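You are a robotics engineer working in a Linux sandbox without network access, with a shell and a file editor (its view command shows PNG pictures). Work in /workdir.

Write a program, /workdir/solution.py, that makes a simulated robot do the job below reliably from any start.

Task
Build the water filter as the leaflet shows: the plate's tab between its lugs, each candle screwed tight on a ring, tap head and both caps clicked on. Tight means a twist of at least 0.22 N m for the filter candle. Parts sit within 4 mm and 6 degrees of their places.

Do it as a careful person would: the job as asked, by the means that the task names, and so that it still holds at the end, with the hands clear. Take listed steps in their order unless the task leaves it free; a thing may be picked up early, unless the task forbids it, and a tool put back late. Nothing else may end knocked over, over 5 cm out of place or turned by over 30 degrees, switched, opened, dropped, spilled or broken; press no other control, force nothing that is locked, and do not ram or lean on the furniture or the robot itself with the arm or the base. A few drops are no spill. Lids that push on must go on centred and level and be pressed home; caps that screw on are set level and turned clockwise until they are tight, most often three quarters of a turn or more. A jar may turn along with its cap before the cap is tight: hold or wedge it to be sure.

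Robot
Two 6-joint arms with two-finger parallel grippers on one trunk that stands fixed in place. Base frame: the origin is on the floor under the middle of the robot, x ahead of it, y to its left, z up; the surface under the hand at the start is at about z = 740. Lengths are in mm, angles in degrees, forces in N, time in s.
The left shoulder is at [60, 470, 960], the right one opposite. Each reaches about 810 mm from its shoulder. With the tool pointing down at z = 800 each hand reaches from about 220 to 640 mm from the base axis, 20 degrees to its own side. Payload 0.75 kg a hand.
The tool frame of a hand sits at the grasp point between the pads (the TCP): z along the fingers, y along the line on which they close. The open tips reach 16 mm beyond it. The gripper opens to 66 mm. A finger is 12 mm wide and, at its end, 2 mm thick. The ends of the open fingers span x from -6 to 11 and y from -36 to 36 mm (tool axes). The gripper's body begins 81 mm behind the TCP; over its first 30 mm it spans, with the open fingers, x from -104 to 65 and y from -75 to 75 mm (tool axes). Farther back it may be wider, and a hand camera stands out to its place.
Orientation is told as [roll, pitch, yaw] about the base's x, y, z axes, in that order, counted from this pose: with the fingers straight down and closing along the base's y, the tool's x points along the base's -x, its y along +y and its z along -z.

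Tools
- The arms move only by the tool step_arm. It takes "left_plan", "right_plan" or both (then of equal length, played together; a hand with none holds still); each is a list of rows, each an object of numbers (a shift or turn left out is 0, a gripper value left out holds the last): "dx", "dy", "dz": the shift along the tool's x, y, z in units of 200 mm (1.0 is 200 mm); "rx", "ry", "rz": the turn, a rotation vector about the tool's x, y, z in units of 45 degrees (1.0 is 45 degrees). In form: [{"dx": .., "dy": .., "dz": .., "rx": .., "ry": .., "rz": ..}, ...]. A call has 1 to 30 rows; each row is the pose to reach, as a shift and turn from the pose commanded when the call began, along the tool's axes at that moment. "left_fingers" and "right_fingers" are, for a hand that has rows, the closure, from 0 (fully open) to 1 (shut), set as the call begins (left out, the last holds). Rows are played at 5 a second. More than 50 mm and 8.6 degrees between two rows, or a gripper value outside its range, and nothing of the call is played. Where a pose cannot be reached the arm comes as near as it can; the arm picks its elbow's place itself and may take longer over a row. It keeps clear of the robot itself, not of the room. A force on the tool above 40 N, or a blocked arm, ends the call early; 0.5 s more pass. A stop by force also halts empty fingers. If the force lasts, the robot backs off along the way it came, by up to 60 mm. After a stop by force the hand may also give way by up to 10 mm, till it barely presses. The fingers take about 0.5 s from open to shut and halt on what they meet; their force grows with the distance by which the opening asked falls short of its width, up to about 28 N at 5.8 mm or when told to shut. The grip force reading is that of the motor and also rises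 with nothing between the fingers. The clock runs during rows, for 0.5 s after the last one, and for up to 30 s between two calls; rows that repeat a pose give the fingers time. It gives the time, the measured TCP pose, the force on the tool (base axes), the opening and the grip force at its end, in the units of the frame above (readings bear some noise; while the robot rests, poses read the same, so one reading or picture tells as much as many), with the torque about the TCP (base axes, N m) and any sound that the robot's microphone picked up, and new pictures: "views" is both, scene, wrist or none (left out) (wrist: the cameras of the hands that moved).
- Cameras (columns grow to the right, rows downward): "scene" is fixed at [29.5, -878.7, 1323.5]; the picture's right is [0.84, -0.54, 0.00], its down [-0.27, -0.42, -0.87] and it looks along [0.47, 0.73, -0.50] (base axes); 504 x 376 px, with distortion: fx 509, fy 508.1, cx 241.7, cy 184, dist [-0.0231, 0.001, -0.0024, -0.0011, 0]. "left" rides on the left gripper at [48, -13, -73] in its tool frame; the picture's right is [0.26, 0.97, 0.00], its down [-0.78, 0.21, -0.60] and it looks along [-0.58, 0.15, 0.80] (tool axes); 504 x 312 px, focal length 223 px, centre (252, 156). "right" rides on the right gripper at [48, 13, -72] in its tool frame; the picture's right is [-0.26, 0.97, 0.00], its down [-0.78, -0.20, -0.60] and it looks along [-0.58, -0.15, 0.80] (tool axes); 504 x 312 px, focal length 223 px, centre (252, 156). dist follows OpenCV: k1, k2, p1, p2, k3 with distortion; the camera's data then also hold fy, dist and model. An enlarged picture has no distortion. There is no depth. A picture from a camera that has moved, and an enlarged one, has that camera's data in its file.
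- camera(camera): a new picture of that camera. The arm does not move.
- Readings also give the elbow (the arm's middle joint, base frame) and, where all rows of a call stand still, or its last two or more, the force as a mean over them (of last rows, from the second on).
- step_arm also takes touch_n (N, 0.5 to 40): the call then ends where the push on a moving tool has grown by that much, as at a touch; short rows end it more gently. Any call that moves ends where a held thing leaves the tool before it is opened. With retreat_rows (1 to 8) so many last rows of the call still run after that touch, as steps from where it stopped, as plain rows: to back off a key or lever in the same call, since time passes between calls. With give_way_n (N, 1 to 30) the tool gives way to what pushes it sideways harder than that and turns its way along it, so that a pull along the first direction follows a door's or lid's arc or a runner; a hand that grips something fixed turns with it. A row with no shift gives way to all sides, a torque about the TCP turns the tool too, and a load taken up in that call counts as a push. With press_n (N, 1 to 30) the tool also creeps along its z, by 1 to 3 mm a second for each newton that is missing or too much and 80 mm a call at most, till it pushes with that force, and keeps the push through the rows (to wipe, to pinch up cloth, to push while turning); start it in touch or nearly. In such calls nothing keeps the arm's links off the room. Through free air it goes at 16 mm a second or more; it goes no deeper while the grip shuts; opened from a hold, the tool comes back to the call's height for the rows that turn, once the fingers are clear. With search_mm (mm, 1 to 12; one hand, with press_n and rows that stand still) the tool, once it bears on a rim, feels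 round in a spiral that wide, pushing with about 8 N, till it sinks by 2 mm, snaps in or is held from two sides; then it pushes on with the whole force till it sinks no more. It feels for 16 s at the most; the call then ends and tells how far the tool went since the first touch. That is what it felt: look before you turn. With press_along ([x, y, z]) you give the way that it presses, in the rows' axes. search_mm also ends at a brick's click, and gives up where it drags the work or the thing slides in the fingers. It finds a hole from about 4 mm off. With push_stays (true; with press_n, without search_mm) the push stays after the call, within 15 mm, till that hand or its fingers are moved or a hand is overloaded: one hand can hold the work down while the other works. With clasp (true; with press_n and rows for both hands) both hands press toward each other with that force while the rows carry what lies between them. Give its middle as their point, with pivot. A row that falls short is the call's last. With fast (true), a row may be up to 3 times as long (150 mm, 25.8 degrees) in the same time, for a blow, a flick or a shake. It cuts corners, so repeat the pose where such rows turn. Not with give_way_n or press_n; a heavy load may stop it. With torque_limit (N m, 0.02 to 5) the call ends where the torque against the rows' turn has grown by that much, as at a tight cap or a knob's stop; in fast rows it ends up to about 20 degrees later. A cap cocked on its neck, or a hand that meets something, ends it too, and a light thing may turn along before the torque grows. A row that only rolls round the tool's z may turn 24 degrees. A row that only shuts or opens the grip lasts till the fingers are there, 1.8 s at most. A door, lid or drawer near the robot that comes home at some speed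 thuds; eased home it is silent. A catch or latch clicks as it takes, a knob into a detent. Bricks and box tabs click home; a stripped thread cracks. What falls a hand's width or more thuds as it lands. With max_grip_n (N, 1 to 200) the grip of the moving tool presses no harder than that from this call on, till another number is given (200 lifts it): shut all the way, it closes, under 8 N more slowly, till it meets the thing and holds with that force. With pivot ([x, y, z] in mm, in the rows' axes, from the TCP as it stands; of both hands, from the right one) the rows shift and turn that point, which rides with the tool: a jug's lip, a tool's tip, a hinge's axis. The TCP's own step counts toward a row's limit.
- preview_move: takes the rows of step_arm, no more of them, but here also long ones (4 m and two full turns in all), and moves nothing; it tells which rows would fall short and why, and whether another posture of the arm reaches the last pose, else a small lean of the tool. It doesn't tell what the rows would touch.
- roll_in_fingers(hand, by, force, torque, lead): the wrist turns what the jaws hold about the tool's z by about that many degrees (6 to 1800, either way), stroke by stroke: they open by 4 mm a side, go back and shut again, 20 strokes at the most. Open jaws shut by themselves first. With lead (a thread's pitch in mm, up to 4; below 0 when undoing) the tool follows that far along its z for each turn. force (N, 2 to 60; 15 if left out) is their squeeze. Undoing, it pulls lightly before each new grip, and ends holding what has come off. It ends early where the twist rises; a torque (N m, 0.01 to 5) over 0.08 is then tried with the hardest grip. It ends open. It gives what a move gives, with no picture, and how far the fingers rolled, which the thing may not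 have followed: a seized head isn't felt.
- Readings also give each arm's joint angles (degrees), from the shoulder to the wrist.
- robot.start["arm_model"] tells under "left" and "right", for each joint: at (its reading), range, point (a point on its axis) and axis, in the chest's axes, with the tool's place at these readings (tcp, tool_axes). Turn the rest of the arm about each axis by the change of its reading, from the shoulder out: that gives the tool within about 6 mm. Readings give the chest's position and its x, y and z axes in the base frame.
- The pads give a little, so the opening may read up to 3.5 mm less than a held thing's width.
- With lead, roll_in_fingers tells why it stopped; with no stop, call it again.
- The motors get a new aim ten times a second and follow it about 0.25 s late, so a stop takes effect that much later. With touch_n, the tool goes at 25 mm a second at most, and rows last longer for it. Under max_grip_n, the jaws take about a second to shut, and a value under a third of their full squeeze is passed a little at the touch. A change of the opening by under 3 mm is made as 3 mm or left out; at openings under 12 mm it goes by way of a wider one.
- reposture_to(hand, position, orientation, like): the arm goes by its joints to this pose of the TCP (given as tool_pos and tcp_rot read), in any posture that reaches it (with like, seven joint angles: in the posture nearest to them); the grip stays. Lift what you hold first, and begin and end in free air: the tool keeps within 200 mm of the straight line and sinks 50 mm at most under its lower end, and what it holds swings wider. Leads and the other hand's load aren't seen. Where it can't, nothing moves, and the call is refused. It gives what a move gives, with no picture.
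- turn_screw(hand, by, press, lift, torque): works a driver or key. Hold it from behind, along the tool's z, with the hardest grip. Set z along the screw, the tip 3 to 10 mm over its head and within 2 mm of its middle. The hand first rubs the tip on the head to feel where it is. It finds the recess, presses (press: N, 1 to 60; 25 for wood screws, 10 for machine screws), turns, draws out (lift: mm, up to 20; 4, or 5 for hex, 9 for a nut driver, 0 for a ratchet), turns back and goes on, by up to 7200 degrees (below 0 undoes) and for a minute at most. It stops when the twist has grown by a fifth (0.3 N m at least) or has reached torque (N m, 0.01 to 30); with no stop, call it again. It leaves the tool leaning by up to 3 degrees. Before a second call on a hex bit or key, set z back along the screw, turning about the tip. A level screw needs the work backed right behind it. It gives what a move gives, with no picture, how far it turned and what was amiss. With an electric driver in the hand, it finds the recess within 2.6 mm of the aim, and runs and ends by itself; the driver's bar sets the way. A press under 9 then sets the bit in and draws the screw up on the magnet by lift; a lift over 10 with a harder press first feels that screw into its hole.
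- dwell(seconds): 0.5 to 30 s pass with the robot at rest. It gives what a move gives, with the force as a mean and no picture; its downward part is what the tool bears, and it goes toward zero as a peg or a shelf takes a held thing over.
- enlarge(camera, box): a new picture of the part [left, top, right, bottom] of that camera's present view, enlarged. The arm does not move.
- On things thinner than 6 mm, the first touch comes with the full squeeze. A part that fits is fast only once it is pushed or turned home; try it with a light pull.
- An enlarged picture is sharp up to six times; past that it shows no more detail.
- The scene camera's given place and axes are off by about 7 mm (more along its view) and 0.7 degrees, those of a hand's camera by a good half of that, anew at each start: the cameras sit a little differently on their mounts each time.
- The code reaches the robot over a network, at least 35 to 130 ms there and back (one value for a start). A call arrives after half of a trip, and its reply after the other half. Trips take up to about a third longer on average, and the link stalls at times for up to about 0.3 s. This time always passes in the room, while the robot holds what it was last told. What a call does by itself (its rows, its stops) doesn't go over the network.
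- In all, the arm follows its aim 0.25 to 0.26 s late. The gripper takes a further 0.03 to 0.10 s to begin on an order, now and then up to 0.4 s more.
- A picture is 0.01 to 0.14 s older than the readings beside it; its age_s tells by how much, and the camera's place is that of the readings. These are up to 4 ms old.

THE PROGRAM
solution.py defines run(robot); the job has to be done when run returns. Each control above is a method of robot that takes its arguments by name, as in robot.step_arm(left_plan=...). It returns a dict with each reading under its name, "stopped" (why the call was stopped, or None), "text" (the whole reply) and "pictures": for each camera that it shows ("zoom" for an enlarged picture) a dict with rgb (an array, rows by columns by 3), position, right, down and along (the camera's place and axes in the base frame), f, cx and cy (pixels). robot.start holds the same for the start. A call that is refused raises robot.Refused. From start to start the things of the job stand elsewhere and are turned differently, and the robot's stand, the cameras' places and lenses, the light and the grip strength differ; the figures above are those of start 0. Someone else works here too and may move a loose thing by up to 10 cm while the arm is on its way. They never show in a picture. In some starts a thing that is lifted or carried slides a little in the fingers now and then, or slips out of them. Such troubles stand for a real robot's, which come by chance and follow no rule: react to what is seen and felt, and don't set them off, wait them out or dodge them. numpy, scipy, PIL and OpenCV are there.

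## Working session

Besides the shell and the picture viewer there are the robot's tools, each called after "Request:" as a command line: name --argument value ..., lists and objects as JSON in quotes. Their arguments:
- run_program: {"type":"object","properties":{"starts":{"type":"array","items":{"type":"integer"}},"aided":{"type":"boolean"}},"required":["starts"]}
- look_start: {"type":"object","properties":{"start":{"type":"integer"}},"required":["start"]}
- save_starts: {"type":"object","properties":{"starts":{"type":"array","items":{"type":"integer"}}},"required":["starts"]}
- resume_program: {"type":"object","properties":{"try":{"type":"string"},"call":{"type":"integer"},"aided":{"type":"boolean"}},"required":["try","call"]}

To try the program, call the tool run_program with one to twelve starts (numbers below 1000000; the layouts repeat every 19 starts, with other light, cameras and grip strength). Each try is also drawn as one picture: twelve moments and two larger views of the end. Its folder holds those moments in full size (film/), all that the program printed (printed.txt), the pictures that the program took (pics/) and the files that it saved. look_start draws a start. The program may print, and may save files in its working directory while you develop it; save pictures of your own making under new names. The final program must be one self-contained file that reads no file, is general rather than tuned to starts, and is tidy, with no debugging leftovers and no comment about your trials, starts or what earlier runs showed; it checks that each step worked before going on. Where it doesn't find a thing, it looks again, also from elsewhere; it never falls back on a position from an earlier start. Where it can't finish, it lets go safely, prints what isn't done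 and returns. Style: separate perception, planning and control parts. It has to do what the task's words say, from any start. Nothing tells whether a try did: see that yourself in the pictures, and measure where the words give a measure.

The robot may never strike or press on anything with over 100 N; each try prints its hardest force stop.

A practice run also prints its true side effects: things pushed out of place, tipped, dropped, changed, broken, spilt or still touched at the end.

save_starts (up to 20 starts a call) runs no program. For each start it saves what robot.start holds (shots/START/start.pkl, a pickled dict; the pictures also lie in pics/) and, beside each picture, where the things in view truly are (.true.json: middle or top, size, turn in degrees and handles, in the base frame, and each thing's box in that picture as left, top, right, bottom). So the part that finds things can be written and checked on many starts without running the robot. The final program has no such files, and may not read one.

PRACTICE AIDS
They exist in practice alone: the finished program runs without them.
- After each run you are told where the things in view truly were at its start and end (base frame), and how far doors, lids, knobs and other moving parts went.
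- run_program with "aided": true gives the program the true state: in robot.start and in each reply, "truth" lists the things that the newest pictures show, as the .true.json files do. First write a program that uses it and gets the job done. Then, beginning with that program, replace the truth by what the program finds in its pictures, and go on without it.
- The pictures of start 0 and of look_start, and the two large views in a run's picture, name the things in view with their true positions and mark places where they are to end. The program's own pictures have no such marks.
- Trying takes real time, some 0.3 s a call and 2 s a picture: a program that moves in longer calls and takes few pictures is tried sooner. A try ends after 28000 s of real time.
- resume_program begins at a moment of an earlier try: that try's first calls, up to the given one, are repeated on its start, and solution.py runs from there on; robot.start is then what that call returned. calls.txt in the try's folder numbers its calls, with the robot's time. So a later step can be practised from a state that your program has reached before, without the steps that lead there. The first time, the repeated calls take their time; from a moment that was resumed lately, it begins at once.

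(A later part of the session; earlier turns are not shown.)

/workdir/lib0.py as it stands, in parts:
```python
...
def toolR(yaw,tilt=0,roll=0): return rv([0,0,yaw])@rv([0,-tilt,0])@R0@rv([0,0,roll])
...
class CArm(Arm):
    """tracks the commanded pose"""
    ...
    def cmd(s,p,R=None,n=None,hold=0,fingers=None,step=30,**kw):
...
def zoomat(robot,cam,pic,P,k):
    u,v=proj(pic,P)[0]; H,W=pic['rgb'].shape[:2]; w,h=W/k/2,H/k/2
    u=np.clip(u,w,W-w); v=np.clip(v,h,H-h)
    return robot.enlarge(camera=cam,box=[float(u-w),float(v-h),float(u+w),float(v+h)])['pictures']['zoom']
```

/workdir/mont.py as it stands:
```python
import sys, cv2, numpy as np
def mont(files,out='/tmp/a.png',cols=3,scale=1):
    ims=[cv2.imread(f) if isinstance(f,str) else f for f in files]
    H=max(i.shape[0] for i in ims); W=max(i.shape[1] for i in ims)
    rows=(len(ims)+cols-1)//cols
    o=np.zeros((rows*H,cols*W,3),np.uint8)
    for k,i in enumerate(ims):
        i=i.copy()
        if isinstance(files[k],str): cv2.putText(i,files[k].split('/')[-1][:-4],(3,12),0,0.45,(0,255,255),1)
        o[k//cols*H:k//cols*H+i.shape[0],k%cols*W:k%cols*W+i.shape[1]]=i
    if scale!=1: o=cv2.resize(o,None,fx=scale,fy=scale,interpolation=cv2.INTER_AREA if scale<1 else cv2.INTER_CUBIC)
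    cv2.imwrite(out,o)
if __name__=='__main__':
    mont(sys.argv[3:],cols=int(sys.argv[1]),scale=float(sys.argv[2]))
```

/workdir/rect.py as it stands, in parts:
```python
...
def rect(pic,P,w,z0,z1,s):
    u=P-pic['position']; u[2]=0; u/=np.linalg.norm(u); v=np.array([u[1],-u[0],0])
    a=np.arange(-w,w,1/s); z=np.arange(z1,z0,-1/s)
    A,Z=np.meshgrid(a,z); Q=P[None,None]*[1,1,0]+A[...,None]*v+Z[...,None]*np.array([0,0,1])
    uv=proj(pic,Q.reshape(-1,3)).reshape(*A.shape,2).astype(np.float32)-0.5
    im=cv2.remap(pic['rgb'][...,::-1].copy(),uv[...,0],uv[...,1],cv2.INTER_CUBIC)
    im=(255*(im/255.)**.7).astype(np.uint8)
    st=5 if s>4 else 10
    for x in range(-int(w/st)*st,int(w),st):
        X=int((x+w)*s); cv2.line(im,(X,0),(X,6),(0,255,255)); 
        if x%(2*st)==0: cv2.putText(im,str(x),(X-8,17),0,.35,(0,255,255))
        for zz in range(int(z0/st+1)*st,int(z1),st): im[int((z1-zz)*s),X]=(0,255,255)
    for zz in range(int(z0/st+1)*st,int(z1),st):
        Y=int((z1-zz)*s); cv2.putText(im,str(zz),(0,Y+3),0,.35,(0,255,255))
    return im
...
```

View /tmp/a.png

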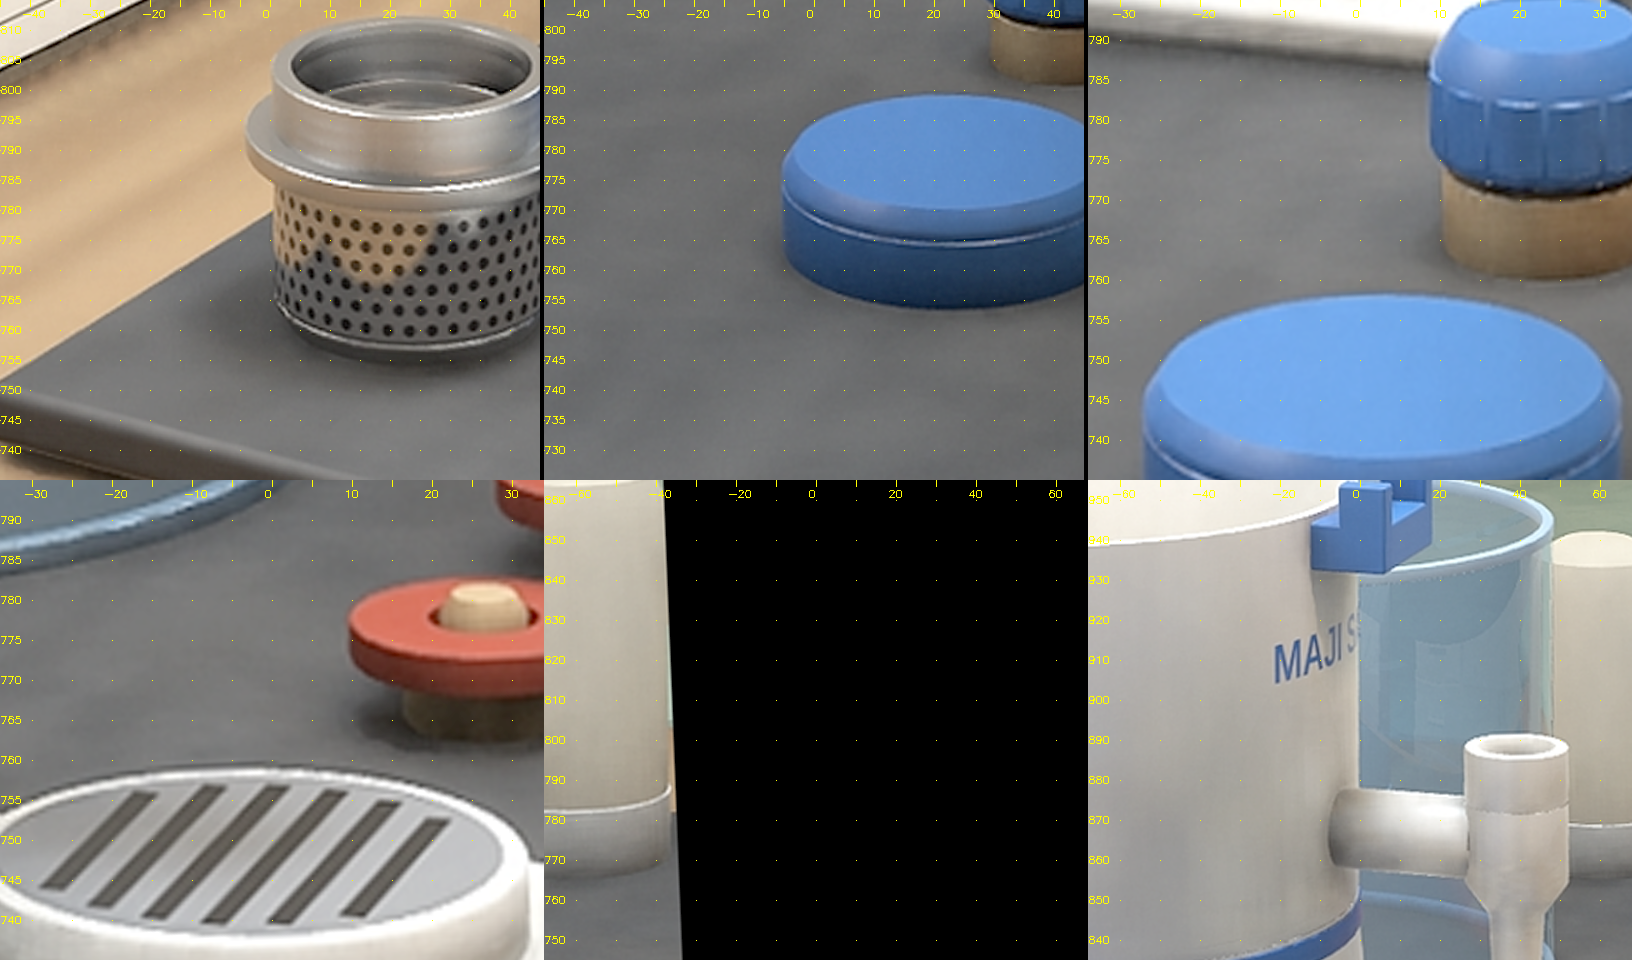

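View /tmp/b.png

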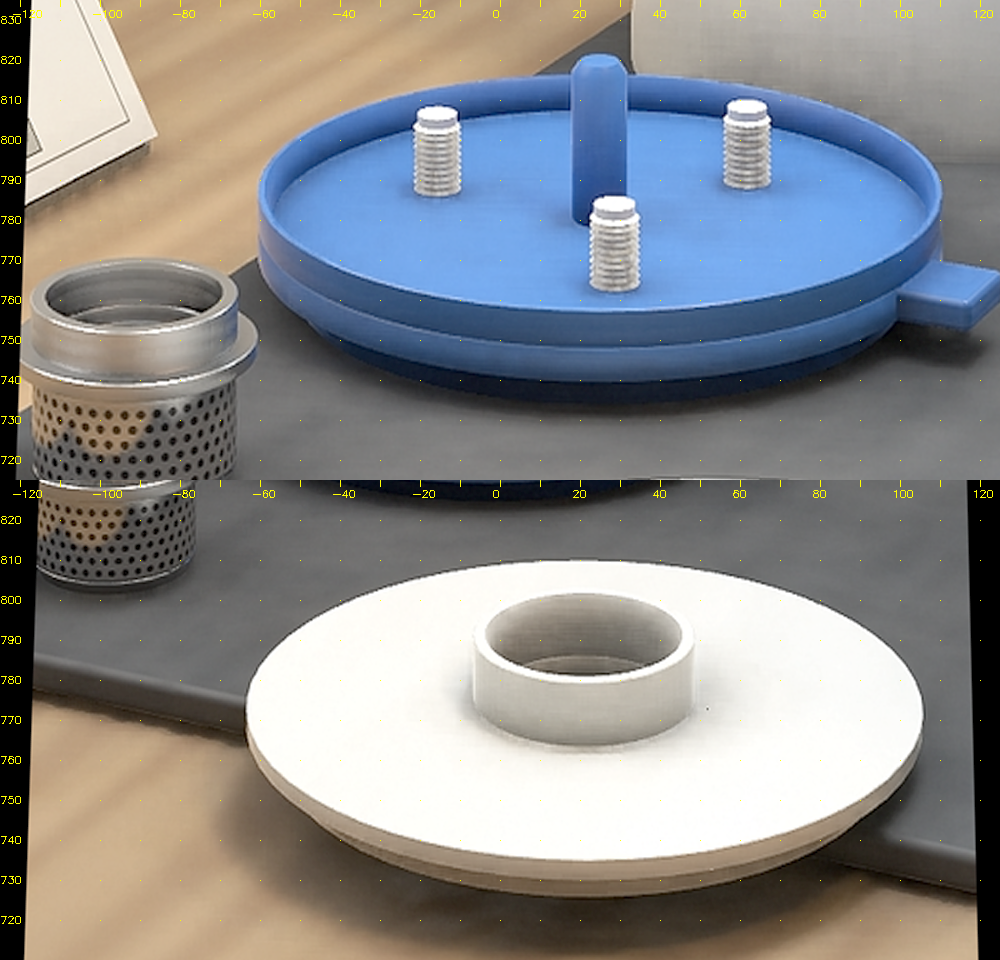

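```bash
mkdir -p /workdir/src; cd /workdir/src; cat > geom.py <<'E'
"""Builds the gravity water filter shown on the leaflet."""

import cv2
import numpy as np
from scipy.spatial.transform import Rotation

# =============================================================================
# Geometry. Lengths are in mm, angles in degrees, poses are 4x4 matrices.
# =============================================================================

UP = np.array([0.0, 0.0, 1.0])
FINGERS_DOWN = np.diag([-1.0, 1.0, -1.0])


def vec(*values):
    return np.array(values, float)


def unit(v):
    v = np.asarray(v, float)
    return v / np.maximum(np.linalg.norm(v, axis=-1, keepdims=True), 1e-9)


def norm(v):
    return float(np.linalg.norm(v))


def wrap(angle):
    return (angle + 180.0) % 360.0 - 180.0


def heading(v):
    return float(np.degrees(np.arctan2(v[1], v[0])))


def bearing(angle):
    return vec(np.cos(np.radians(angle)), np.sin(np.radians(angle)), 0.0)


def rot(rotation_vector):
    return cv2.Rodrigues(np.radians(np.asarray(rotation_vector, float)))[0]


def rot_z(angle):
    return rot([0.0, 0.0, angle])


def rot_log(R):
    return np.degrees(Rotation.from_matrix(R).as_rotvec())


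def angle_between(a, b):
    return float(np.degrees(np.arccos(np.clip(unit(a) @ unit(b), -1.0, 1.0))))


def rot_between(a, b):
    """The smallest rotation that takes direction a to direction b."""
    return rot(unit(np.cross(a, b)) * angle_between(a, b))


def pose(position=(0.0, 0.0, 0.0), R=None):
    T = np.eye(4)
    T[:3, 3] = position
    if R is not None:
        T[:3, :3] = R
    return T


def inverse(T):
    return pose(-T[:3, :3].T @ T[:3, 3], T[:3, :3].T)


def apply(T, points):
    return np.asarray(points, float) @ T[:3, :3].T + T[:3, 3]


def place_of(T):
    return T[:3, 3].copy()


def axis_of(T):
    return T[:3, 2].copy()


def yaw_of(T):
    return heading(T[:3, 0])


def shifted(T, shift):
    return pose(T[:3, 3] + shift, T[:3, :3])


def turned(T, R, about):
    """Pose T after the rotation R about a point."""
    return pose(about + R @ (T[:3, 3] - about), R @ T[:3, :3])


def tool_axes(azimuth, tilt=0.0):
    """Fingers that lean from straight down towards the azimuth and close level."""
    return rot_z(azimuth) @ rot([0.0, -tilt, 0.0]) @ FINGERS_DOWN


def circle(radius, z=0.0, count=24):
    a = np.arange(count) * 2.0 * np.pi / count
    return np.c_[radius * np.cos(a), radius * np.sin(a), np.full(count, z)]
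E
cat > shapes.py <<'E'
from geom import *

# =============================================================================
# Perception: pictures, shapes and their edges
# =============================================================================


class View:
    """A picture without distortion, with its camera's pose and what hides parts of it."""

    def __init__(self, picture, camera_pose=None):
        self.f, self.cx, self.cy = float(picture["f"]), float(picture["cx"]), float(picture["cy"])
        rgb = np.asarray(picture["rgb"], np.uint8)
        if picture.get("dist") is not None:
            lens = np.array([[self.f, 0, self.cx - 0.5], [0, picture.get("fy", self.f), self.cy - 0.5], [0, 0, 1]])
            ideal = lens.copy()
            ideal[1, 1] = self.f
            rgb = cv2.undistort(rgb, lens, np.asarray(picture["dist"], float), None, ideal)
        if camera_pose is None:
            axes = np.c_[picture["right"], picture["down"], picture["along"]]
            camera_pose = pose(picture["position"], Rotation.from_matrix(axes).as_matrix())
        self.rgb, self.pose = rgb, camera_pose
        self.height, self.width = rgb.shape[:2]
        self.hidden = np.zeros(rgb.shape[:2], np.uint8)
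        self.smooth = cv2.GaussianBlur(rgb.astype(np.float32), (0, 0), 0.7)

    @property
    def eye(self):
        return self.pose[:3, 3]

    def depth(self, points):
        return (np.asarray(points, float) - self.eye) @ self.pose[:3, 2]

    def project(self, points):
        local = (np.asarray(points, float) - self.eye) @ self.pose[:3, :3]
        return self.f * local[..., :2] / np.maximum(local[..., 2:], 1.0) + [self.cx, self.cy]

    def rays(self, pixels):
        flat = (np.asarray(pixels, float) - [self.cx, self.cy]) / self.f
        return np.concatenate([flat, np.ones_like(flat[..., :1])], -1) @ self.pose[:3, :3].T

    def on_level(self, pixels, z):
        rays = self.rays(pixels)
        return self.eye + rays * ((z - self.eye[2]) / np.minimum(rays[..., 2], -1e-3))[..., None]

    def shows(self, pixels, border=3):
        u, v = pixels[..., 0], pixels[..., 1]
        inside = (u > border) & (u < self.width - border) & (v > border) & (v < self.height - border)
        rows, columns = np.clip(v, 0, self.height - 1).astype(int), np.clip(u, 0, self.width - 1).astype(int)
        return inside & (self.hidden[rows, columns] == 0)

    def colours(self, pixels):
        grid = np.atleast_3d(pixels.reshape(len(pixels), -1, 2) - 0.5).astype(np.float32)
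        found = cv2.remap(self.smooth, grid[..., 0], grid[..., 1], cv2.INTER_LINEAR, borderMode=cv2.BORDER_REPLICATE)
        return found.reshape(pixels.shape[:-1] + (3,))

    def hide(self, points, margin=1.0):
        """Marks the convex hull of these points as hiding what lies behind it."""
        points = points[self.depth(points) > 3.0]
        if len(points) < 3:
            return
        hull = cv2.convexHull(np.clip(self.project(points), -2e4, 2e4).astype(np.int32))
        cv2.fillConvexPoly(self.hidden, hull, 1)
        thickness = int(2 * margin * self.f / np.median(self.depth(points)))
        cv2.polylines(self.hidden, [hull], True, 1, int(np.clip(thickness, 1, 100)))


class Shape:
    """A part's surface, made of upright bodies of revolution and boxes.

    A lathe is (colour, (x, y) of its axis, profile of (radius, z) corners);
    a box is (colour, lowest corner, highest corner).
    """

    def __init__(self, lathes, boxes=(), clear=False):
        self.lathes, self.boxes, self.clear = lathes, boxes, clear
        bands = [(x, y, *a, *b) for _, (x, y), profile in lathes for a, b in zip(profile, profile[1:])]
        self.bands = np.array(bands, float).reshape(-1, 6)
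        self.rings = np.array([(x, y, r, z) for _, (x, y), profile in lathes for r, z in profile if r > 0],
                              float).reshape(-1, 4)
        self.face_colours = np.array([c for c, _, profile in lathes for _ in profile[1:]] + [b[0] for b in boxes] + [""])
        corners = np.array([(i, j, k) for i in (0, 1) for j in (0, 1) for k in (0, 1)])
        pairs = [(a, b) for a in range(8) for b in range(a) if np.abs(corners[a] - corners[b]).sum() == 1]
        solids = [np.where(corners, high, low).astype(float) for _, low, high in boxes]
        self.lines = np.array([(s[a], s[b]) for s in solids for a, b in pairs], float).reshape(-1, 2, 3)
        self.hull = np.vstack([circle(r, z, 16) + [x, y, 0] for x, y, r, z in self.rings] + solids)
        self.centre = vec(0.0, 0.0, (self.hull[:, 2].min() + self.hull[:, 2].max()) / 2)
        self.size = float(np.linalg.norm(self.hull - self.centre, axis=1).max())

    def cast(self, origin, rays):
        """For each ray the share of its length at which it first meets a face, and that face's number."""
        x, y, r0, z0, r1, z1 = self.bands.T[:, None, :]
        dx, dy, dz = rays.T[:, :, None]
        ox, oy, oz = origin[0] - x, origin[1] - y, origin[2]
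        flat = np.abs(z1 - z0) < 1e-6
        with np.errstate(all="ignore"):
            slope = (r1 - r0) / np.where(flat, 1.0, z1 - z0)
            reach = r0 + slope * (oz - z0)
            a = dx * dx + dy * dy - (slope * dz) ** 2
            b = ox * dx + oy * dy - reach * slope * dz
            root = np.sqrt(b * b - a * (ox * ox + oy * oy - reach * reach))
            shares = np.full(a.shape, np.inf)
            for t in ((-b - root) / a, (-b + root) / a):
                z = oz + t * dz
                shares = np.where(((z - z0) * (z - z1) <= 0) & (t > 0) & (t < shares), t, shares)
            t = (z0 - oz) / dz
            r = np.hypot(ox + t * dx, oy + t * dy)
            shares = np.where(flat, np.where(((r - r0) * (r - r1) <= 0) & (t > 0), t, np.inf), shares)
            for _, low, high in self.boxes:
                t0, t1 = (low - origin) / rays, (high - origin) / rays
                near, far = np.minimum(t0, t1).max(1), np.maximum(t0, t1).min(1)
                shares = np.c_[shares, np.where((near <= far) & (near > 0), near, np.inf)]
        first = shares.min(1)
        return first, np.where(np.isfinite(first), shares.argmin(1), -1)

    def edges(self, eye, spacing):
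        """Points and tangents of the creases and outlines that can be seen from the eye."""
        points, tangents = [], []

        def add_line(a, b):
            count = int(round(norm(b - a) / spacing))
            if count:
                points.append(a + (b - a) * ((np.arange(count) + 0.5) / count)[:, None])
                tangents.append(np.tile(unit(b - a), (count, 1)))

        for x, y, r, z in self.rings:
            around = circle(1.0, 0.0, int(np.clip(2 * np.pi * r / spacing, 8, 160)))
            points.append(around * r + [x, y, z])
            tangents.append(np.c_[-around[:, 1], around[:, 0], around[:, 2]])
        for x, y, r0, z0, r1, z1 in self.bands:
            if abs(z1 - z0) > 1e-6:
                away = eye - [x, y, 0]
                cosine = (r0 + (r1 - r0) / (z1 - z0) * (eye[2] - z0)) / max(norm(away[:2]), 1e-6)
                for side in (-1, 1) if abs(cosine) < 1 else ():
                    out = bearing(heading(away) + side * np.degrees(np.arccos(cosine)))
                    add_line(out * (r0 + 0.02) + [x, y, z0], out * (r1 + 0.02) + [x, y, z1])
        for a, b in self.lines:
            add_line(a, b)
        points, tangents = np.vstack(points), np.vstack(tangents)
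        if self.clear:
            return points, tangents
        rays = points - eye
        seen = (1.0 - self.cast(eye, rays)[0]) * np.linalg.norm(rays, axis=1) < 0.3
        return points[seen], tangents[seen]


class Edges:
    """The edge points of a shape that one view shows, in the shape's own frame."""

    def __init__(self, shape, T, view, count=60):
        self.view = view
        eye = apply(inverse(T), view.eye)
        pixel = max(view.depth(apply(T, shape.centre)), 20.0) / view.f
        spacing = max(min(shape.size, 200 * pixel) * 2 * np.pi / count, 2.0 * pixel)
        self.points, self.tangents = shape.edges(eye, spacing)
        self.total = len(self.points)
        pixels, normals = self.in_picture(T)
        keep = view.shows(pixels + 2 * normals) & view.shows(pixels - 2 * normals) & (view.depth(apply(T, self.points)) > 10)
        self.points, self.tangents = self.points[keep], self.tangents[keep]

    def in_picture(self, T):
        pixels = self.view.project(apply(T, self.points))
        along = unit(self.view.project(apply(T, self.points + 0.05 * self.tangents)) - pixels)
        return pixels, np.c_[-along[:, 1], along[:, 0]]

    def responses(self, T, reach):
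        """How much of an edge the picture has at each step along each point's normal."""
        pixels, normals = self.in_picture(T)
        steps = np.arange(-reach - 2, reach + 3, dtype=float)
        along = np.c_[normals[:, 1], -normals[:, 0]][:, None]
        spots = pixels[:, None] + steps[None, :, None] * normals[:, None]
        left, middle, right = (self.view.colours(spots + k * along) for k in (-1.0, 0.0, 1.0))
        across = np.linalg.norm((left + middle + right)[:, 2:] - (left + middle + right)[:, :-2], axis=2) / 3
        lengthwise = np.linalg.norm(right - left, axis=2)[:, 1:-1]
        before, here, after = across[:, :-2], across[:, 1:-1], across[:, 2:]
        peak = (here >= before) & (here > after) & self.view.shows(spots[:, 2:-2], 1)
        offsets = steps[2:-2] + np.where(peak, 0.5 * (after - before) / np.maximum(2 * here - before - after, 1e-3), 0)
        aligned = here ** 2 / (here ** 2 + (3.0 * lengthwise[:, 1:-1]) ** 2 + 1e-6)
        return pixels, normals, offsets, peak * aligned * here ** 2 / (here ** 2 + EDGE_CONTRAST ** 2)


EDGE_CONTRAST = 12.0


class Fit:
    """A pose with its support: the mean edge response, the share of edges in view, the information matrix."""

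    def __init__(self, T, score, share, information):
        self.pose, self.score, self.share, self.information = T, score, share, information


def edge_equations(edges, T, pivot, sigma):
    """Normal equations for a shift (mm) and a turn about the pivot (degrees), and the summed response."""
    view = edges.view
    if len(edges.points) < 3:
        return np.zeros((6, 6)), np.zeros(6), 0.0
    pixels, normals, offsets, strength = edges.responses(T, int(np.ceil(2.5 * sigma)))
    weights = strength * np.exp(-0.5 * (offsets / sigma) ** 2)
    total = weights.sum(1)
    miss = (weights * offsets).sum(1) / (total + 1e-6)
    trust = total / (total + 0.25) / (sigma ** 2 + (weights * offsets ** 2).sum(1) / (total + 1e-6) - miss ** 2)
    world = apply(T, edges.points)
    flat = (pixels - [view.cx, view.cy]) / view.f
    pull = np.c_[normals, -(normals * flat).sum(1)] @ view.pose[:3, :3].T * (view.f / view.depth(world))[:, None]
    jacobian = np.c_[pull, np.radians(np.cross(world - pivot, pull))]
    return (jacobian.T * trust) @ jacobian, (jacobian.T * trust) @ miss, float(weights.max(1).sum())


def fit_shape(shape, start, views, spread, reach=6.0, prior=None, pivot=None):
    """Moves a shape from the start pose till its edges lie on those in the views.

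    spread holds how far the pose may be from the prior (the start, if left out): three
    shifts and three turns along the base axes, or a whole information matrix.
    """
    prior = start if prior is None else prior
    local_pivot = shape.centre if pivot is None else pivot
    stiffness = np.diag(1.0 / np.asarray(spread, float) ** 2) if np.ndim(spread) == 1 else spread
    T, sigma = start, reach / 2.0
    while True:
        edges = [Edges(shape, T, view) for view in views]
        for _ in range(3):
            about = apply(T, local_pivot)
            terms = [edge_equations(e, T, about, max(sigma, 0.8)) for e in edges]
            information = sum(t[0] for t in terms) * 0.2 + stiffness
            drift = np.r_[about - apply(prior, local_pivot), rot_log(T[:3, :3] @ prior[:3, :3].T)]
            step = np.linalg.solve(information, sum(t[1] for t in terms) * 0.2 - stiffness @ drift)
            T = shifted(turned(T, rot(step[3:]), about), step[:3])
        if sigma <= 0.8:
            break
        sigma *= 0.62
    shown = sum(len(e.points) for e in edges)
    score = sum(edge_equations(e, T, about, 0.9)[2] for e in edges) / max(shown, 12)
    return Fit(T, score, shown / max(max(e.total for e in edges), 1), information)


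def slide_search(shape, T, view, reach, keep=3):
    """Poses, best first, at which the shape's edges match when it is slid across the view by up to reach (mm)."""
    edges = Edges(shape, T, view)
    centre = apply(T, shape.centre)
    if len(edges.points) < 6:
        return [T]
    per_mm = view.f / max(view.depth(centre), 20.0)
    scale = min(1.0, 28.0 / (shape.size * per_mm), 45.0 / (reach * per_mm))
    span = int(np.ceil(reach * per_mm * scale))
    maps = direction_maps(view, scale)
    maps = np.pad(maps, ((0, 0), (span, span), (span, span)), constant_values=0.25)
    pixels, normals = edges.in_picture(T)
    bins = np.round(np.arctan2(normals[:, 1], normals[:, 0]) / np.pi * len(maps)).astype(int) % len(maps)
    votes = np.zeros((2 * span + 1, 2 * span + 1), np.float32)
    for k, (u, v) in zip(bins, (pixels * scale).astype(int)):
        votes += maps[k, v:v + 2 * span + 1, u:u + 2 * span + 1]
    rows, columns = np.nonzero(votes >= cv2.dilate(votes, np.ones((5, 5))))
    best = np.argsort(-votes[rows, columns])[:keep]
    spot = view.project(centre)
    found = []
    for shift in (np.c_[columns, rows][best] - span) / scale:
        found.append(turned(T, rot_between(view.rays(spot), view.rays(spot + shift)), view.eye))
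    return found


def direction_maps(view, scale, bins=12):
    """Edge responses of a shrunken view, one map for each direction of the edge's normal."""
    size = (int(np.ceil(view.width * scale)), int(np.ceil(view.height * scale)))
    small = cv2.GaussianBlur(cv2.resize(view.rgb, size, interpolation=cv2.INTER_AREA).astype(np.float32), (0, 0), 0.6)
    gx, gy = cv2.Sobel(small, cv2.CV_32F, 1, 0) / 4, cv2.Sobel(small, cv2.CV_32F, 0, 1) / 4
    xx, xy, yy = (gx * gx).sum(2), (gx * gy).sum(2), (gy * gy).sum(2)
    power = xx + yy + 1e-6
    strength = power / (power + (1.6 * EDGE_CONTRAST) ** 2)
    hidden = cv2.resize(view.hidden, size, interpolation=cv2.INTER_NEAREST) > 0
    maps = []
    for a in np.arange(bins) * np.pi / bins:
        c, s = np.float32(np.cos(a)), np.float32(np.sin(a))
        aligned = (c * c * xx + 2 * c * s * xy + s * s * yy) / power
        maps.append(np.where(hidden, np.float32(0.25), cv2.GaussianBlur(strength * aligned ** 4, (0, 0), 0.6)))
    return np.array(maps)
E
cat > parts.py <<'E'
from shapes import *

STUD_CIRCLE = 46.0
STUDS = [bearing(a) * STUD_CIRCLE for a in (60.0, 180.0, 300.0)]
STUD_PROFILE = [(6.0, 16.0), (6.0, 33.0), (5.0, 33.0), (5.0, 36.0), (0.0, 36.0)]
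SHAPES = {
    "tank": Shape(
        [("white", (0, 0), [(88, 0), (82, 72)]),
         ("blue", (0, 0), [(83.5, 72), (83.5, 77)]),
         ("white", (0, 0), [(82, 77), (82, 183), (79, 183), (79, 80), (0, 80)]),
         ("white", (122, 0), [(5.5, 75), (7, 90), (13, 98), (13, 131), (9.5, 131), (9.5, 116), (0, 116)]),
         ("white", (125, 0), [(32, 6), (32, 16), (29, 16), (0, 16)])],
        [("blue", (81, -22, 172), (98, 22, 183)), ("blue", (87, -22, 183), (98, -14, 193)), ("blue", (87, 14, 183), (98, 22, 193)),
         ("white", (80, -36, 0), (165, 36, 6))]),
    "plate": Shape(
        [("blue", (0, 0), [(0, 0), (77, 0), (77, 8), (86, 8), (86, 24), (83, 24), (83, 16), (7, 16), (7, 54), (5, 57), (0, 57)])]
        + [("white", s[:2], STUD_PROFILE) for s in STUDS],
        [("blue", (84, -12, 8), (104, 12, 14))]),
    "ring": Shape([("red", (0, 0), [(7, 0), (17, 0), (17, 5), (7, 5), (7, 0.01)])]),
    "barrel": Shape([("glass", (0, 0), [(79, 0), (82, 0), (82, 135), (79, 135)])], clear=True),
    "lid": Shape([("white", (0, 0), [(77, 0), (77, 7), (85, 7), (85, 12), (27.5, 12), (27.5, 29), (24.5, 29), (24.5, 5)])]),
    "strainer": Shape([("steel", (0, 0), [(0, 0), (22, 0), (22.5, 26), (28, 26), (28, 29), (23.5, 29), (23.5, 42), (20, 42), (20, 2), (0, 2)])]),
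    "candle": Shape([("white", (0, 0), [(6.5, 0), (24.5, 0), (24.5, 15)]), ("beige", (0, 0), [(24, 15), (24, 94), (18, 103), (0, 103)])]),
    "dust cap": Shape([("blue", (0, 0), [(0, 0), (28, 0), (28, 13), (26, 16), (0, 16)])]),
    "tap head": Shape([("blue", (0, 0), [(0, 12), (14.5, 12), (14.5, 24), (11, 28), (0, 28)])]),
    "vent cap": Shape([("grey", (0, 0), [(0, 0), (11, 0), (11, 14), (8, 18), (0, 18)])]),
}
E
cat > dev.py <<'E'
import sys; sys.path[:0]=['/workdir','/workdir/src']
import pickle, time, json
from parts import *
from mont import mont
np.set_printoptions(precision=1,suppress=True,linewidth=200)
NAMES={'filter tank':'tank','candle plate':'plate','sealing ring':'ring','filter barrel':'barrel','filter lid':'lid','strainer cup':'strainer','filter candle':'candle','dust cap':'dust cap','tap head':'tap head','vent cap':'vent cap','black work board':'board'}
HEIGHT={'tank':193,'plate':57,'ring':5,'barrel':135,'lid':29,'strainer':42,'candle':103,'dust cap':16,'tap head':28,'vent cap':18,'board':28}
def true_pose(t):
    n=NAMES[t['name']]; R=rot_z(t['yaw']-90); c=np.array(t['centre'])
    off={'tank':38.5,'plate':9}.get(n,0)
    p=c-R[:,0]*off; p[2]=t['foot_top_z'][0]
    return pose(p,R)
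def draw(view,items,scale=1):
    im=cv2.resize(view.rgb[...,::-1].copy(),None,fx=scale,fy=scale,interpolation=cv2.INTER_CUBIC)
    h=cv2.resize(view.hidden,None,fx=scale,fy=scale,interpolation=cv2.INTER_NEAREST)
    cv2.drawContours(im,cv2.findContours(h,cv2.RETR_LIST,cv2.CHAIN_APPROX_NONE)[0],-1,(255,0,255),1)
    for shape,T in items:
        e=Edges(shape,T,view)
        if len(e.points)<3: continue
        px,n,off,st=e.responses(T,3); w=(st*np.exp(-.5*(off/.9)**2)).max(1)
        for p,ww in zip(px*scale,w):
            cv2.circle(im,(int((p[0]-.5)*16),int((p[1]-.5)*16)),14,(0,255,0) if ww>.4 else (0,0,255),-1,cv2.LINE_AA,4)
    return im
E
cat > /tmp/t1.py <<'E'
import sys; sys.path[:0]=['/workdir/src']
from dev import *
D,T=pickle.load(open('/workdir/runs/006_start5/data.pkl','rb')); D={d['name']:d for d in D}
def TP(n,i=0): return true_pose([t for t in T if NAMES[t['name']]==n][i])
o=[]
for nm,n,i in [('plate_z0','plate',0),('plate2_z0','plate',0),('lid_z0','lid',0),('strainer_z0','strainer',0),('dust_z0','dust cap',0),('taphead_z0','tap head',0),('tapL_z0','tank',0),('ring_z0','ring',1),('ring_z1','vent cap',0),('barrel_z0','barrel',0),('candle_z0','candle',1),('tapR_z0','tank',0)]:
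    v=View(D[nm]['pic']); T0=TP(n,i); t=time.time()
    fs=[fit_shape(SHAPES[n],c,[v],[20,20,20,4,4,4],reach=16) for c in slide_search(SHAPES[n],T0,v,35)]
    f=max(fs,key=lambda f:f.score)
    print(nm,[round(x.score,2) for x in fs],round(f.share,2),f.pose[:3,3]-T0[:3,3],rot_log(f.pose[:3,:3]@T0[:3,:3].T),round(time.time()-t,2))
    o.append(draw(v,[(SHAPES[n],f.pose)]))
mont(o)
E
python3 /tmp/t1.py
```

```text
plate_z0 [0.51, 0.06, 0.06] 0.87 [-9.  -8.1 -6.1] [-2.   1.7 -0.7] 0.16
plate2_z0 [0.48, 0.05, 0.04] 0.9 [-10.2  -8.7  -4.1] [-2.9  1.8 -1.6] 0.16
lid_z0 [0.63, 0.06, 0.06] 0.81 [-4.9 -5.8 -5.1] [-2.   0.2 -0.4] 0.09
strainer_z0 [0.43, 0.16, 0.07] 1.0 [-2.7 -3.4 -6.9] [-1.7 -0.4 -0.2] 0.13
dust_z0 [0.69, 0.1, 0.09] 0.97 [-7.6 -4.3 -5.2] [-1.6  1.6 -0.4] 0.09
taphead_z0 [0.34, 0.19, 0.36] 1.0 [ 10.8 -23.  -34.7] [-0.9  2.2 -1.2] 0.09
tapL_z0 [0.46, 0.08, 0.1] 0.7 [-14.7 -16.2  -6.6] [-1.6  2.5 -1.7] 0.15
ring_z0 [0.52, 0.06, 0.03] 1.0 [ 2.2  7.2 -2.8] [ 0.2 -3.9  1.6] 0.07
ring_z1 [0.68, 0.22, 0.09] 1.0 [ 4.3 12.1 -5.6] [ 0.3 -3.3  0.5] 0.07
barrel_z0 [0.55, 0.09, 0.06] 1.0 [12.5 -2.6  4.4] [-0.3 -3.9  0.4] 0.08
candle_z0 [0.53, 0.08, 0.05] 1.0 [10.8 -7.3  3.1] [-1.5 -4.7 -0.3] 0.09
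tapR_z0 [0.45] 0.82 [13.4  0.2  9.5] [ 1.4 -2.9 -4.6] 0.06
```

View /tmp/a.png

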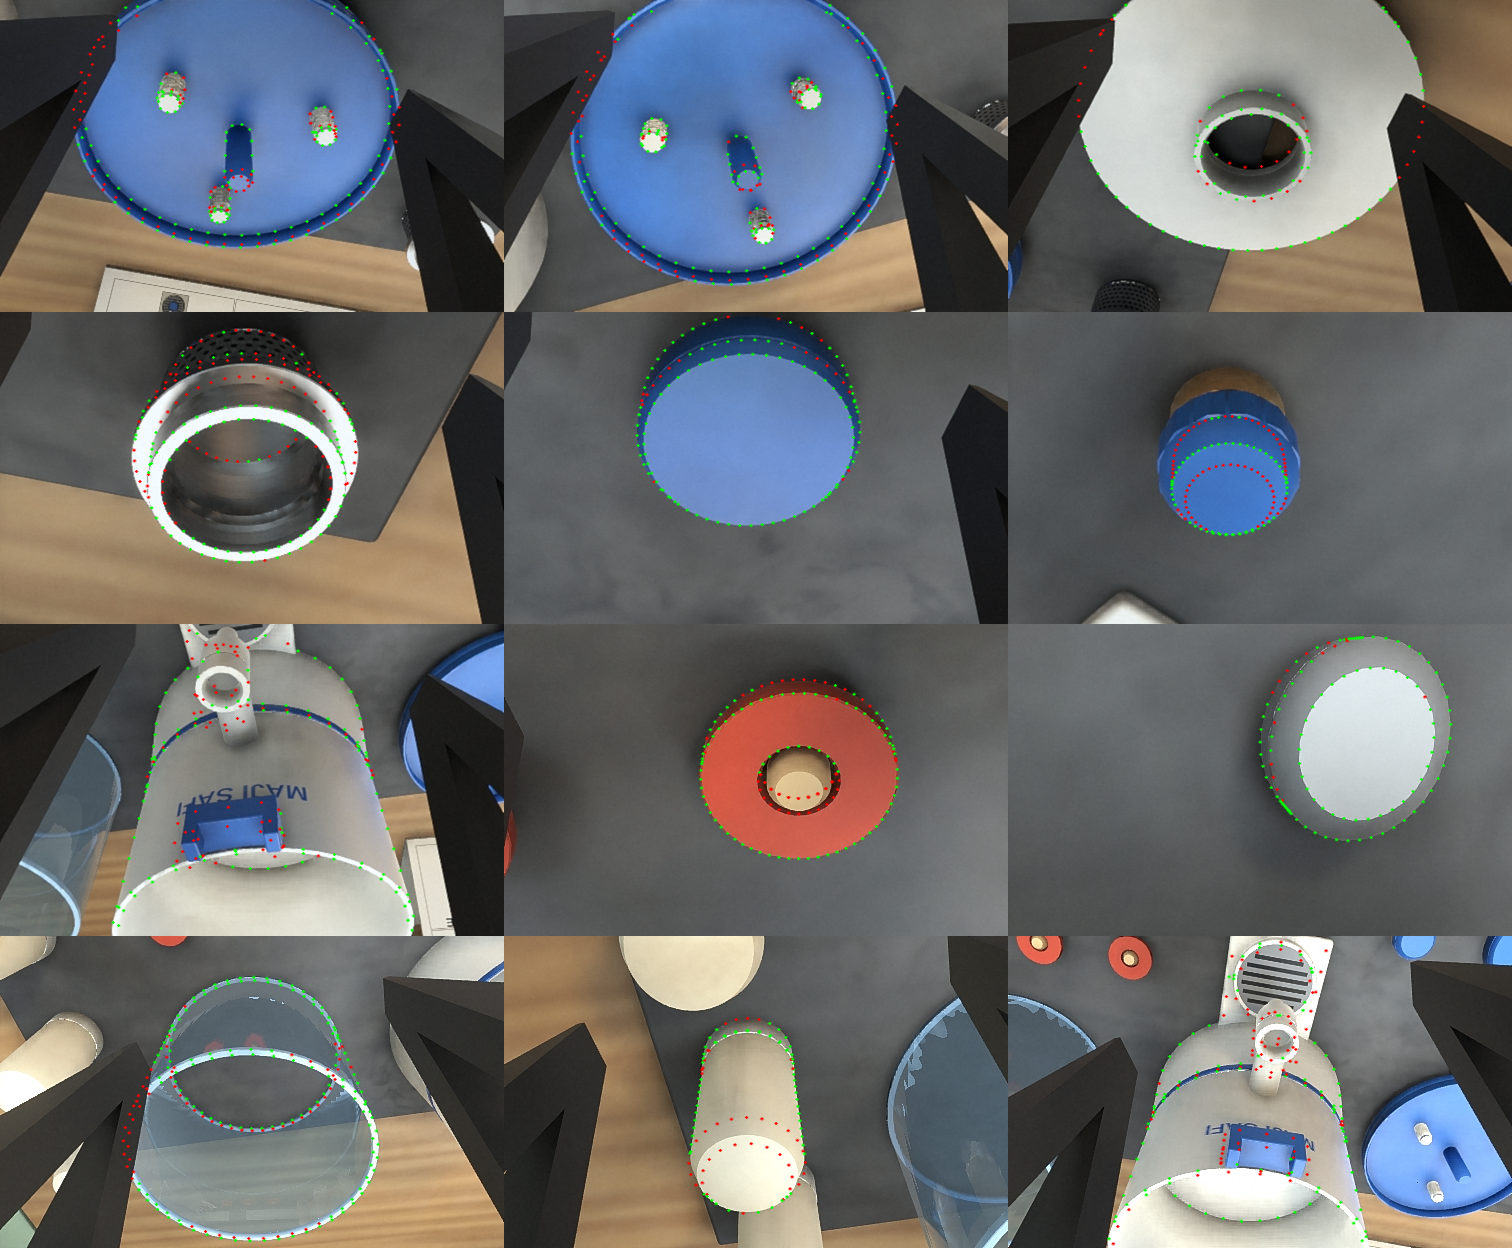

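```bash
cd /workdir/src; cat > kin.py <<'E'
from geom import *

TOOL_IN_WRIST = np.array([[0.0, 0.0, 1.0], [0.0, 1.0, 0.0], [-1.0, 0.0, 0.0]])
JOINTS = [0, 1, 3, 4, 5, 6]


def rot_x(angle):
    return rot([angle, 0.0, 0.0])


def rot_y(angle):
    return rot([0.0, angle, 0.0])


class Linkage:
    """Forward and inverse kinematics of one arm, sized from the robot's arm model."""

    def __init__(self, model, chest):
        points = np.array(model["point"], float)
        self.mirror = float(np.sign(model["axis"][0][2]))
        self.shoulder = points[1] + chest
        self.limits = np.array(model["range"], float)[JOINTS]
        upper = points[3] - points[1]
        self.upper, self.fore = norm(upper), norm(points[5] - points[3])
        self.hand = norm(np.array(model["tcp"]) - points[5])
        ahead = upper @ bearing(self.mirror * model["at"][0])
        self.crook = np.degrees(np.arctan2(ahead, upper[2])) - model["at"][1]

    def chain(self, q):
        """The elbow, the wrist and the tool's pose at these joint angles."""
        waist = rot_z(self.mirror * q[0])
        elbow = self.shoulder + waist @ rot_y(q[1] + self.crook) @ UP * self.upper
        R = waist @ rot_y(q[1] + q[2] - 90.0)
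        wrist = elbow + R[:, 0] * self.fore
        R = R @ rot_x(self.mirror * q[3]) @ rot_y(q[4]) @ rot_x(self.mirror * q[5])
        return elbow, wrist, pose(wrist + R[:, 0] * self.hand, R @ TOOL_IN_WRIST)

    def forward(self, q):
        return self.chain(q)[2]

    def inverse(self, T):
        """Joint angles with the elbow up and the wrist bent down; None if the arm is too short."""
        to_wrist = T[:3, 3] - T[:3, 2] * self.hand - self.shoulder
        span = norm(to_wrist)
        if not abs(self.upper - self.fore) + 1.0 < span < self.upper + self.fore:
            return None
        slant = np.degrees(np.arctan2(norm(to_wrist[:2]), to_wrist[2]))
        at_shoulder = np.degrees(np.arccos((self.upper ** 2 + span ** 2 - self.fore ** 2) / (2 * self.upper * span)))
        at_wrist = np.degrees(np.arccos((self.fore ** 2 + span ** 2 - self.upper ** 2) / (2 * self.fore * span)))
        waist, lift = heading(to_wrist), slant - at_shoulder - self.crook
        W = (rot_z(waist) @ rot_y(slant + at_wrist - 90.0)).T @ T[:3, :3] @ TOOL_IN_WRIST.T
        twist, bend, roll = np.degrees([np.arctan2(W[1, 0], -W[2, 0]), np.arccos(np.clip(W[0, 0], -1, 1)),
                                        np.arctan2(W[0, 1], W[0, 2])])
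        m = self.mirror
        return vec(m * waist, lift, slant + at_wrist - lift, m * twist, bend, m * roll)
E
cat > /workdir/exp.py <<'E'
import sys; sys.path[:0]=['/workdir/src']
from dev import *
def run(robot):
    rng=np.random.default_rng(1)
    from kin import Linkage, JOINTS
    T=robot.start['truth']; sc=robot.start['pictures']['scene']; D=[]; LOG=[]
    things=[(NAMES[t['name']],true_pose(t),t) for t in T if t['name']!='black work board']
    arms={s:CArm(robot,s) for s in('left','right')}
    K={s:Linkage(robot.start['arm_model'][s],np.array(robot.start['chest position'])) for s in arms}
    def rec(n,A,p,Tt,t): D.append(dict(name=n,pic=p,side=A and A.side,q=A and A.q[JOINTS],w=A and A.w,tool=A and pose(A.p,A.R),T=Tt,t=t,log=len(LOG)))
    def mv(A,p,R=None,**k):
        A.cmd(p,R,**k); LOG.append((A.side,pose(A.cp,A.cR),A.q[JOINTS],pose(A.p,A.R),A.F,A.M))
    v=View(sc); off=np.zeros(3)
    n,Tt,t=[x for x in things if x[0]=='plate' ][0]
    n,Tt,t=[x for x in things if x[0]=='tank' ][0]
    f=max([fit_shape(SHAPES[n],c,[v],[20,20,20,1,1,1],reach=5) for c in slide_search(SHAPES[n],Tt,v,45)],key=lambda f:f.score)
    dR=rot_between(Tt[:3,3]-v.eye,f.pose[:3,3]-v.eye)
    for n,Tt,t in things:
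        c=apply(turned(Tt,dR,v.eye),SHAPES[n].centre); k=min(6,160/(SHAPES[n].size*v.f/v.depth(c)))
        rec(n,None,zoomat(robot,'scene',sc,c,k),Tt,t)
        if n=='tank': rec(n,None,zoomat(robot,'scene',sc,apply(turned(Tt,dR,v.eye),[110,0,140]),6),Tt,t)
    for side in('left','right'):
        A=arms[side]; s=1 if side=='left' else -1
        cam=np.array([48,-13*s,-73.]); al=np.array([-.58,.15*s,.8])
        o=arms['right' if s>0 else 'left']; mv(o,[280,-470*s,1050],toolR(0))
        for n,Tt,t in things*2:
            if t['tilt']>1: continue
            sh=SHAPES[n]; c=apply(Tt,sh.centre if n!='tank' else [50,0,120])
            for tr in range(200):
                Rt=toolR(heading(c-K[side].shoulder)+rng.uniform(-30,30),rng.uniform(-10,40),rng.choice([0,1],p=[.6,.4])*rng.uniform(-150,150))
                p=c-Rt@(cam+al*(max(130,2.3*sh.size)*rng.uniform(1,1.6)))
                q=K[side].inverse(pose(p,Rt))
                if q is None or q[2]<35 or q[4]>115 or q[4]<25 or abs(q[5])>150 or abs(q[3])>60 or p[0]<270: continue
                body=apply(pose(p,Rt),np.array([[x,y,z] for x in(-20,30) for y in(-75,0,75) for z in(-81,)]+[[x,y,z] for x in(0,) for y in(-36,36) for z in(16,-30)]+[[65,0,-65],[-104,0,-105]]))
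                if body[:,2].min()<815: continue
                if any(((np.linalg.norm(body[:,:2]-X[:2,3],axis=1)<SHAPES[m].size+40)&(body[:,2]<tt['foot_top_z'][1]+45)).any() for m,X,tt in things): continue
                up=pose([p[0],p[1],max(p[2],1030)],Rt); q2=K[side].inverse(up)
                if q2 is None or q2[4]>122: continue
                break
            else: continue
            q0=K[side].inverse(pose(A.cp+[0,0,max(0,1030-A.cp[2])],A.cR)); mv(A,A.cp+[0,0,max(1,1030-A.cp[2])])
            q1=K[side].inverse(up)
            for u in(.34,.67,1): X=K[side].forward(q0+(q1-q0)*u); mv(A,X[:3,3],X[:3,:3],step=45)
            mv(A,p,Rt)
            if rng.random()<.5: mv(A,p+[0,0,20],Rt)
            pic=robot.camera(camera=side)['pictures'][side]; v=View(pic)
            f=max([fit_shape(sh,c,[v],[20,20,20,3,3,3],reach=6) for c in slide_search(sh,Tt,v,35)],key=lambda f:f.score)
            c=apply(f.pose,sh.centre); k=np.clip(150/(sh.size*v.f/v.depth(c)),1.5,5)
            if n=='tank': c=apply(f.pose,[70,0,140]); k=1.8
            rec(n,A,zoomat(robot,side,pic,c,k),Tt,t); D[-1]['wide']=pic; D[-1]['guess']=f.pose
        mv(A,A.cp+[0,0,max(1,1030-A.cp[2])])
    pickle.dump((D,LOG,robot.start['arm_model'],robot.start['chest position']),open('data.pkl','wb'))
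E
cd /workdir; cat lib0.py exp.py > solution.py; python3 - <<'E'
import sys; sys.path[:0]=['/workdir/src']
from dev import *; from kin import *
d=pickle.load(open('/workdir/shots/0/start.pkl','rb'))
for s in('left','right'):
    K=Linkage(d['arm_model'][s],np.array(d['chest position'])); q=np.array(d[s+'_joint angles'])[JOINTS]
    T=K.forward(q); print(K.upper,K.fore,K.hand,K.crook,T[:3,3],d[s+'_tool_pos'],K.inverse(T),q, rot_log(T[:3,:3]@FINGERS_DOWN))
E
```

```text
305.78948641181245 300.03659776767233 199.72165631197836 11.229968483651035 [ 352.6   34.7 1030.5] [352.7, 34.6, 1030.4] [ 56.1  39.9  35.   -0.  106.   56. ] [ 56.1  39.9  35.    0.  106.   56. ] [ 0.7  0.5 -0.1]
305.814666096968 299.96993182650823 199.71003980771724 11.23059242607831 [ 391.6 -332.5 1067.4] [391.8, -332.4, 1067.5] [22.4  0.3 88.3  0.2 92.  22.4] [22.4  0.3 88.3  0.2 92.  22.4] [-0.   0.6  0. ]
```

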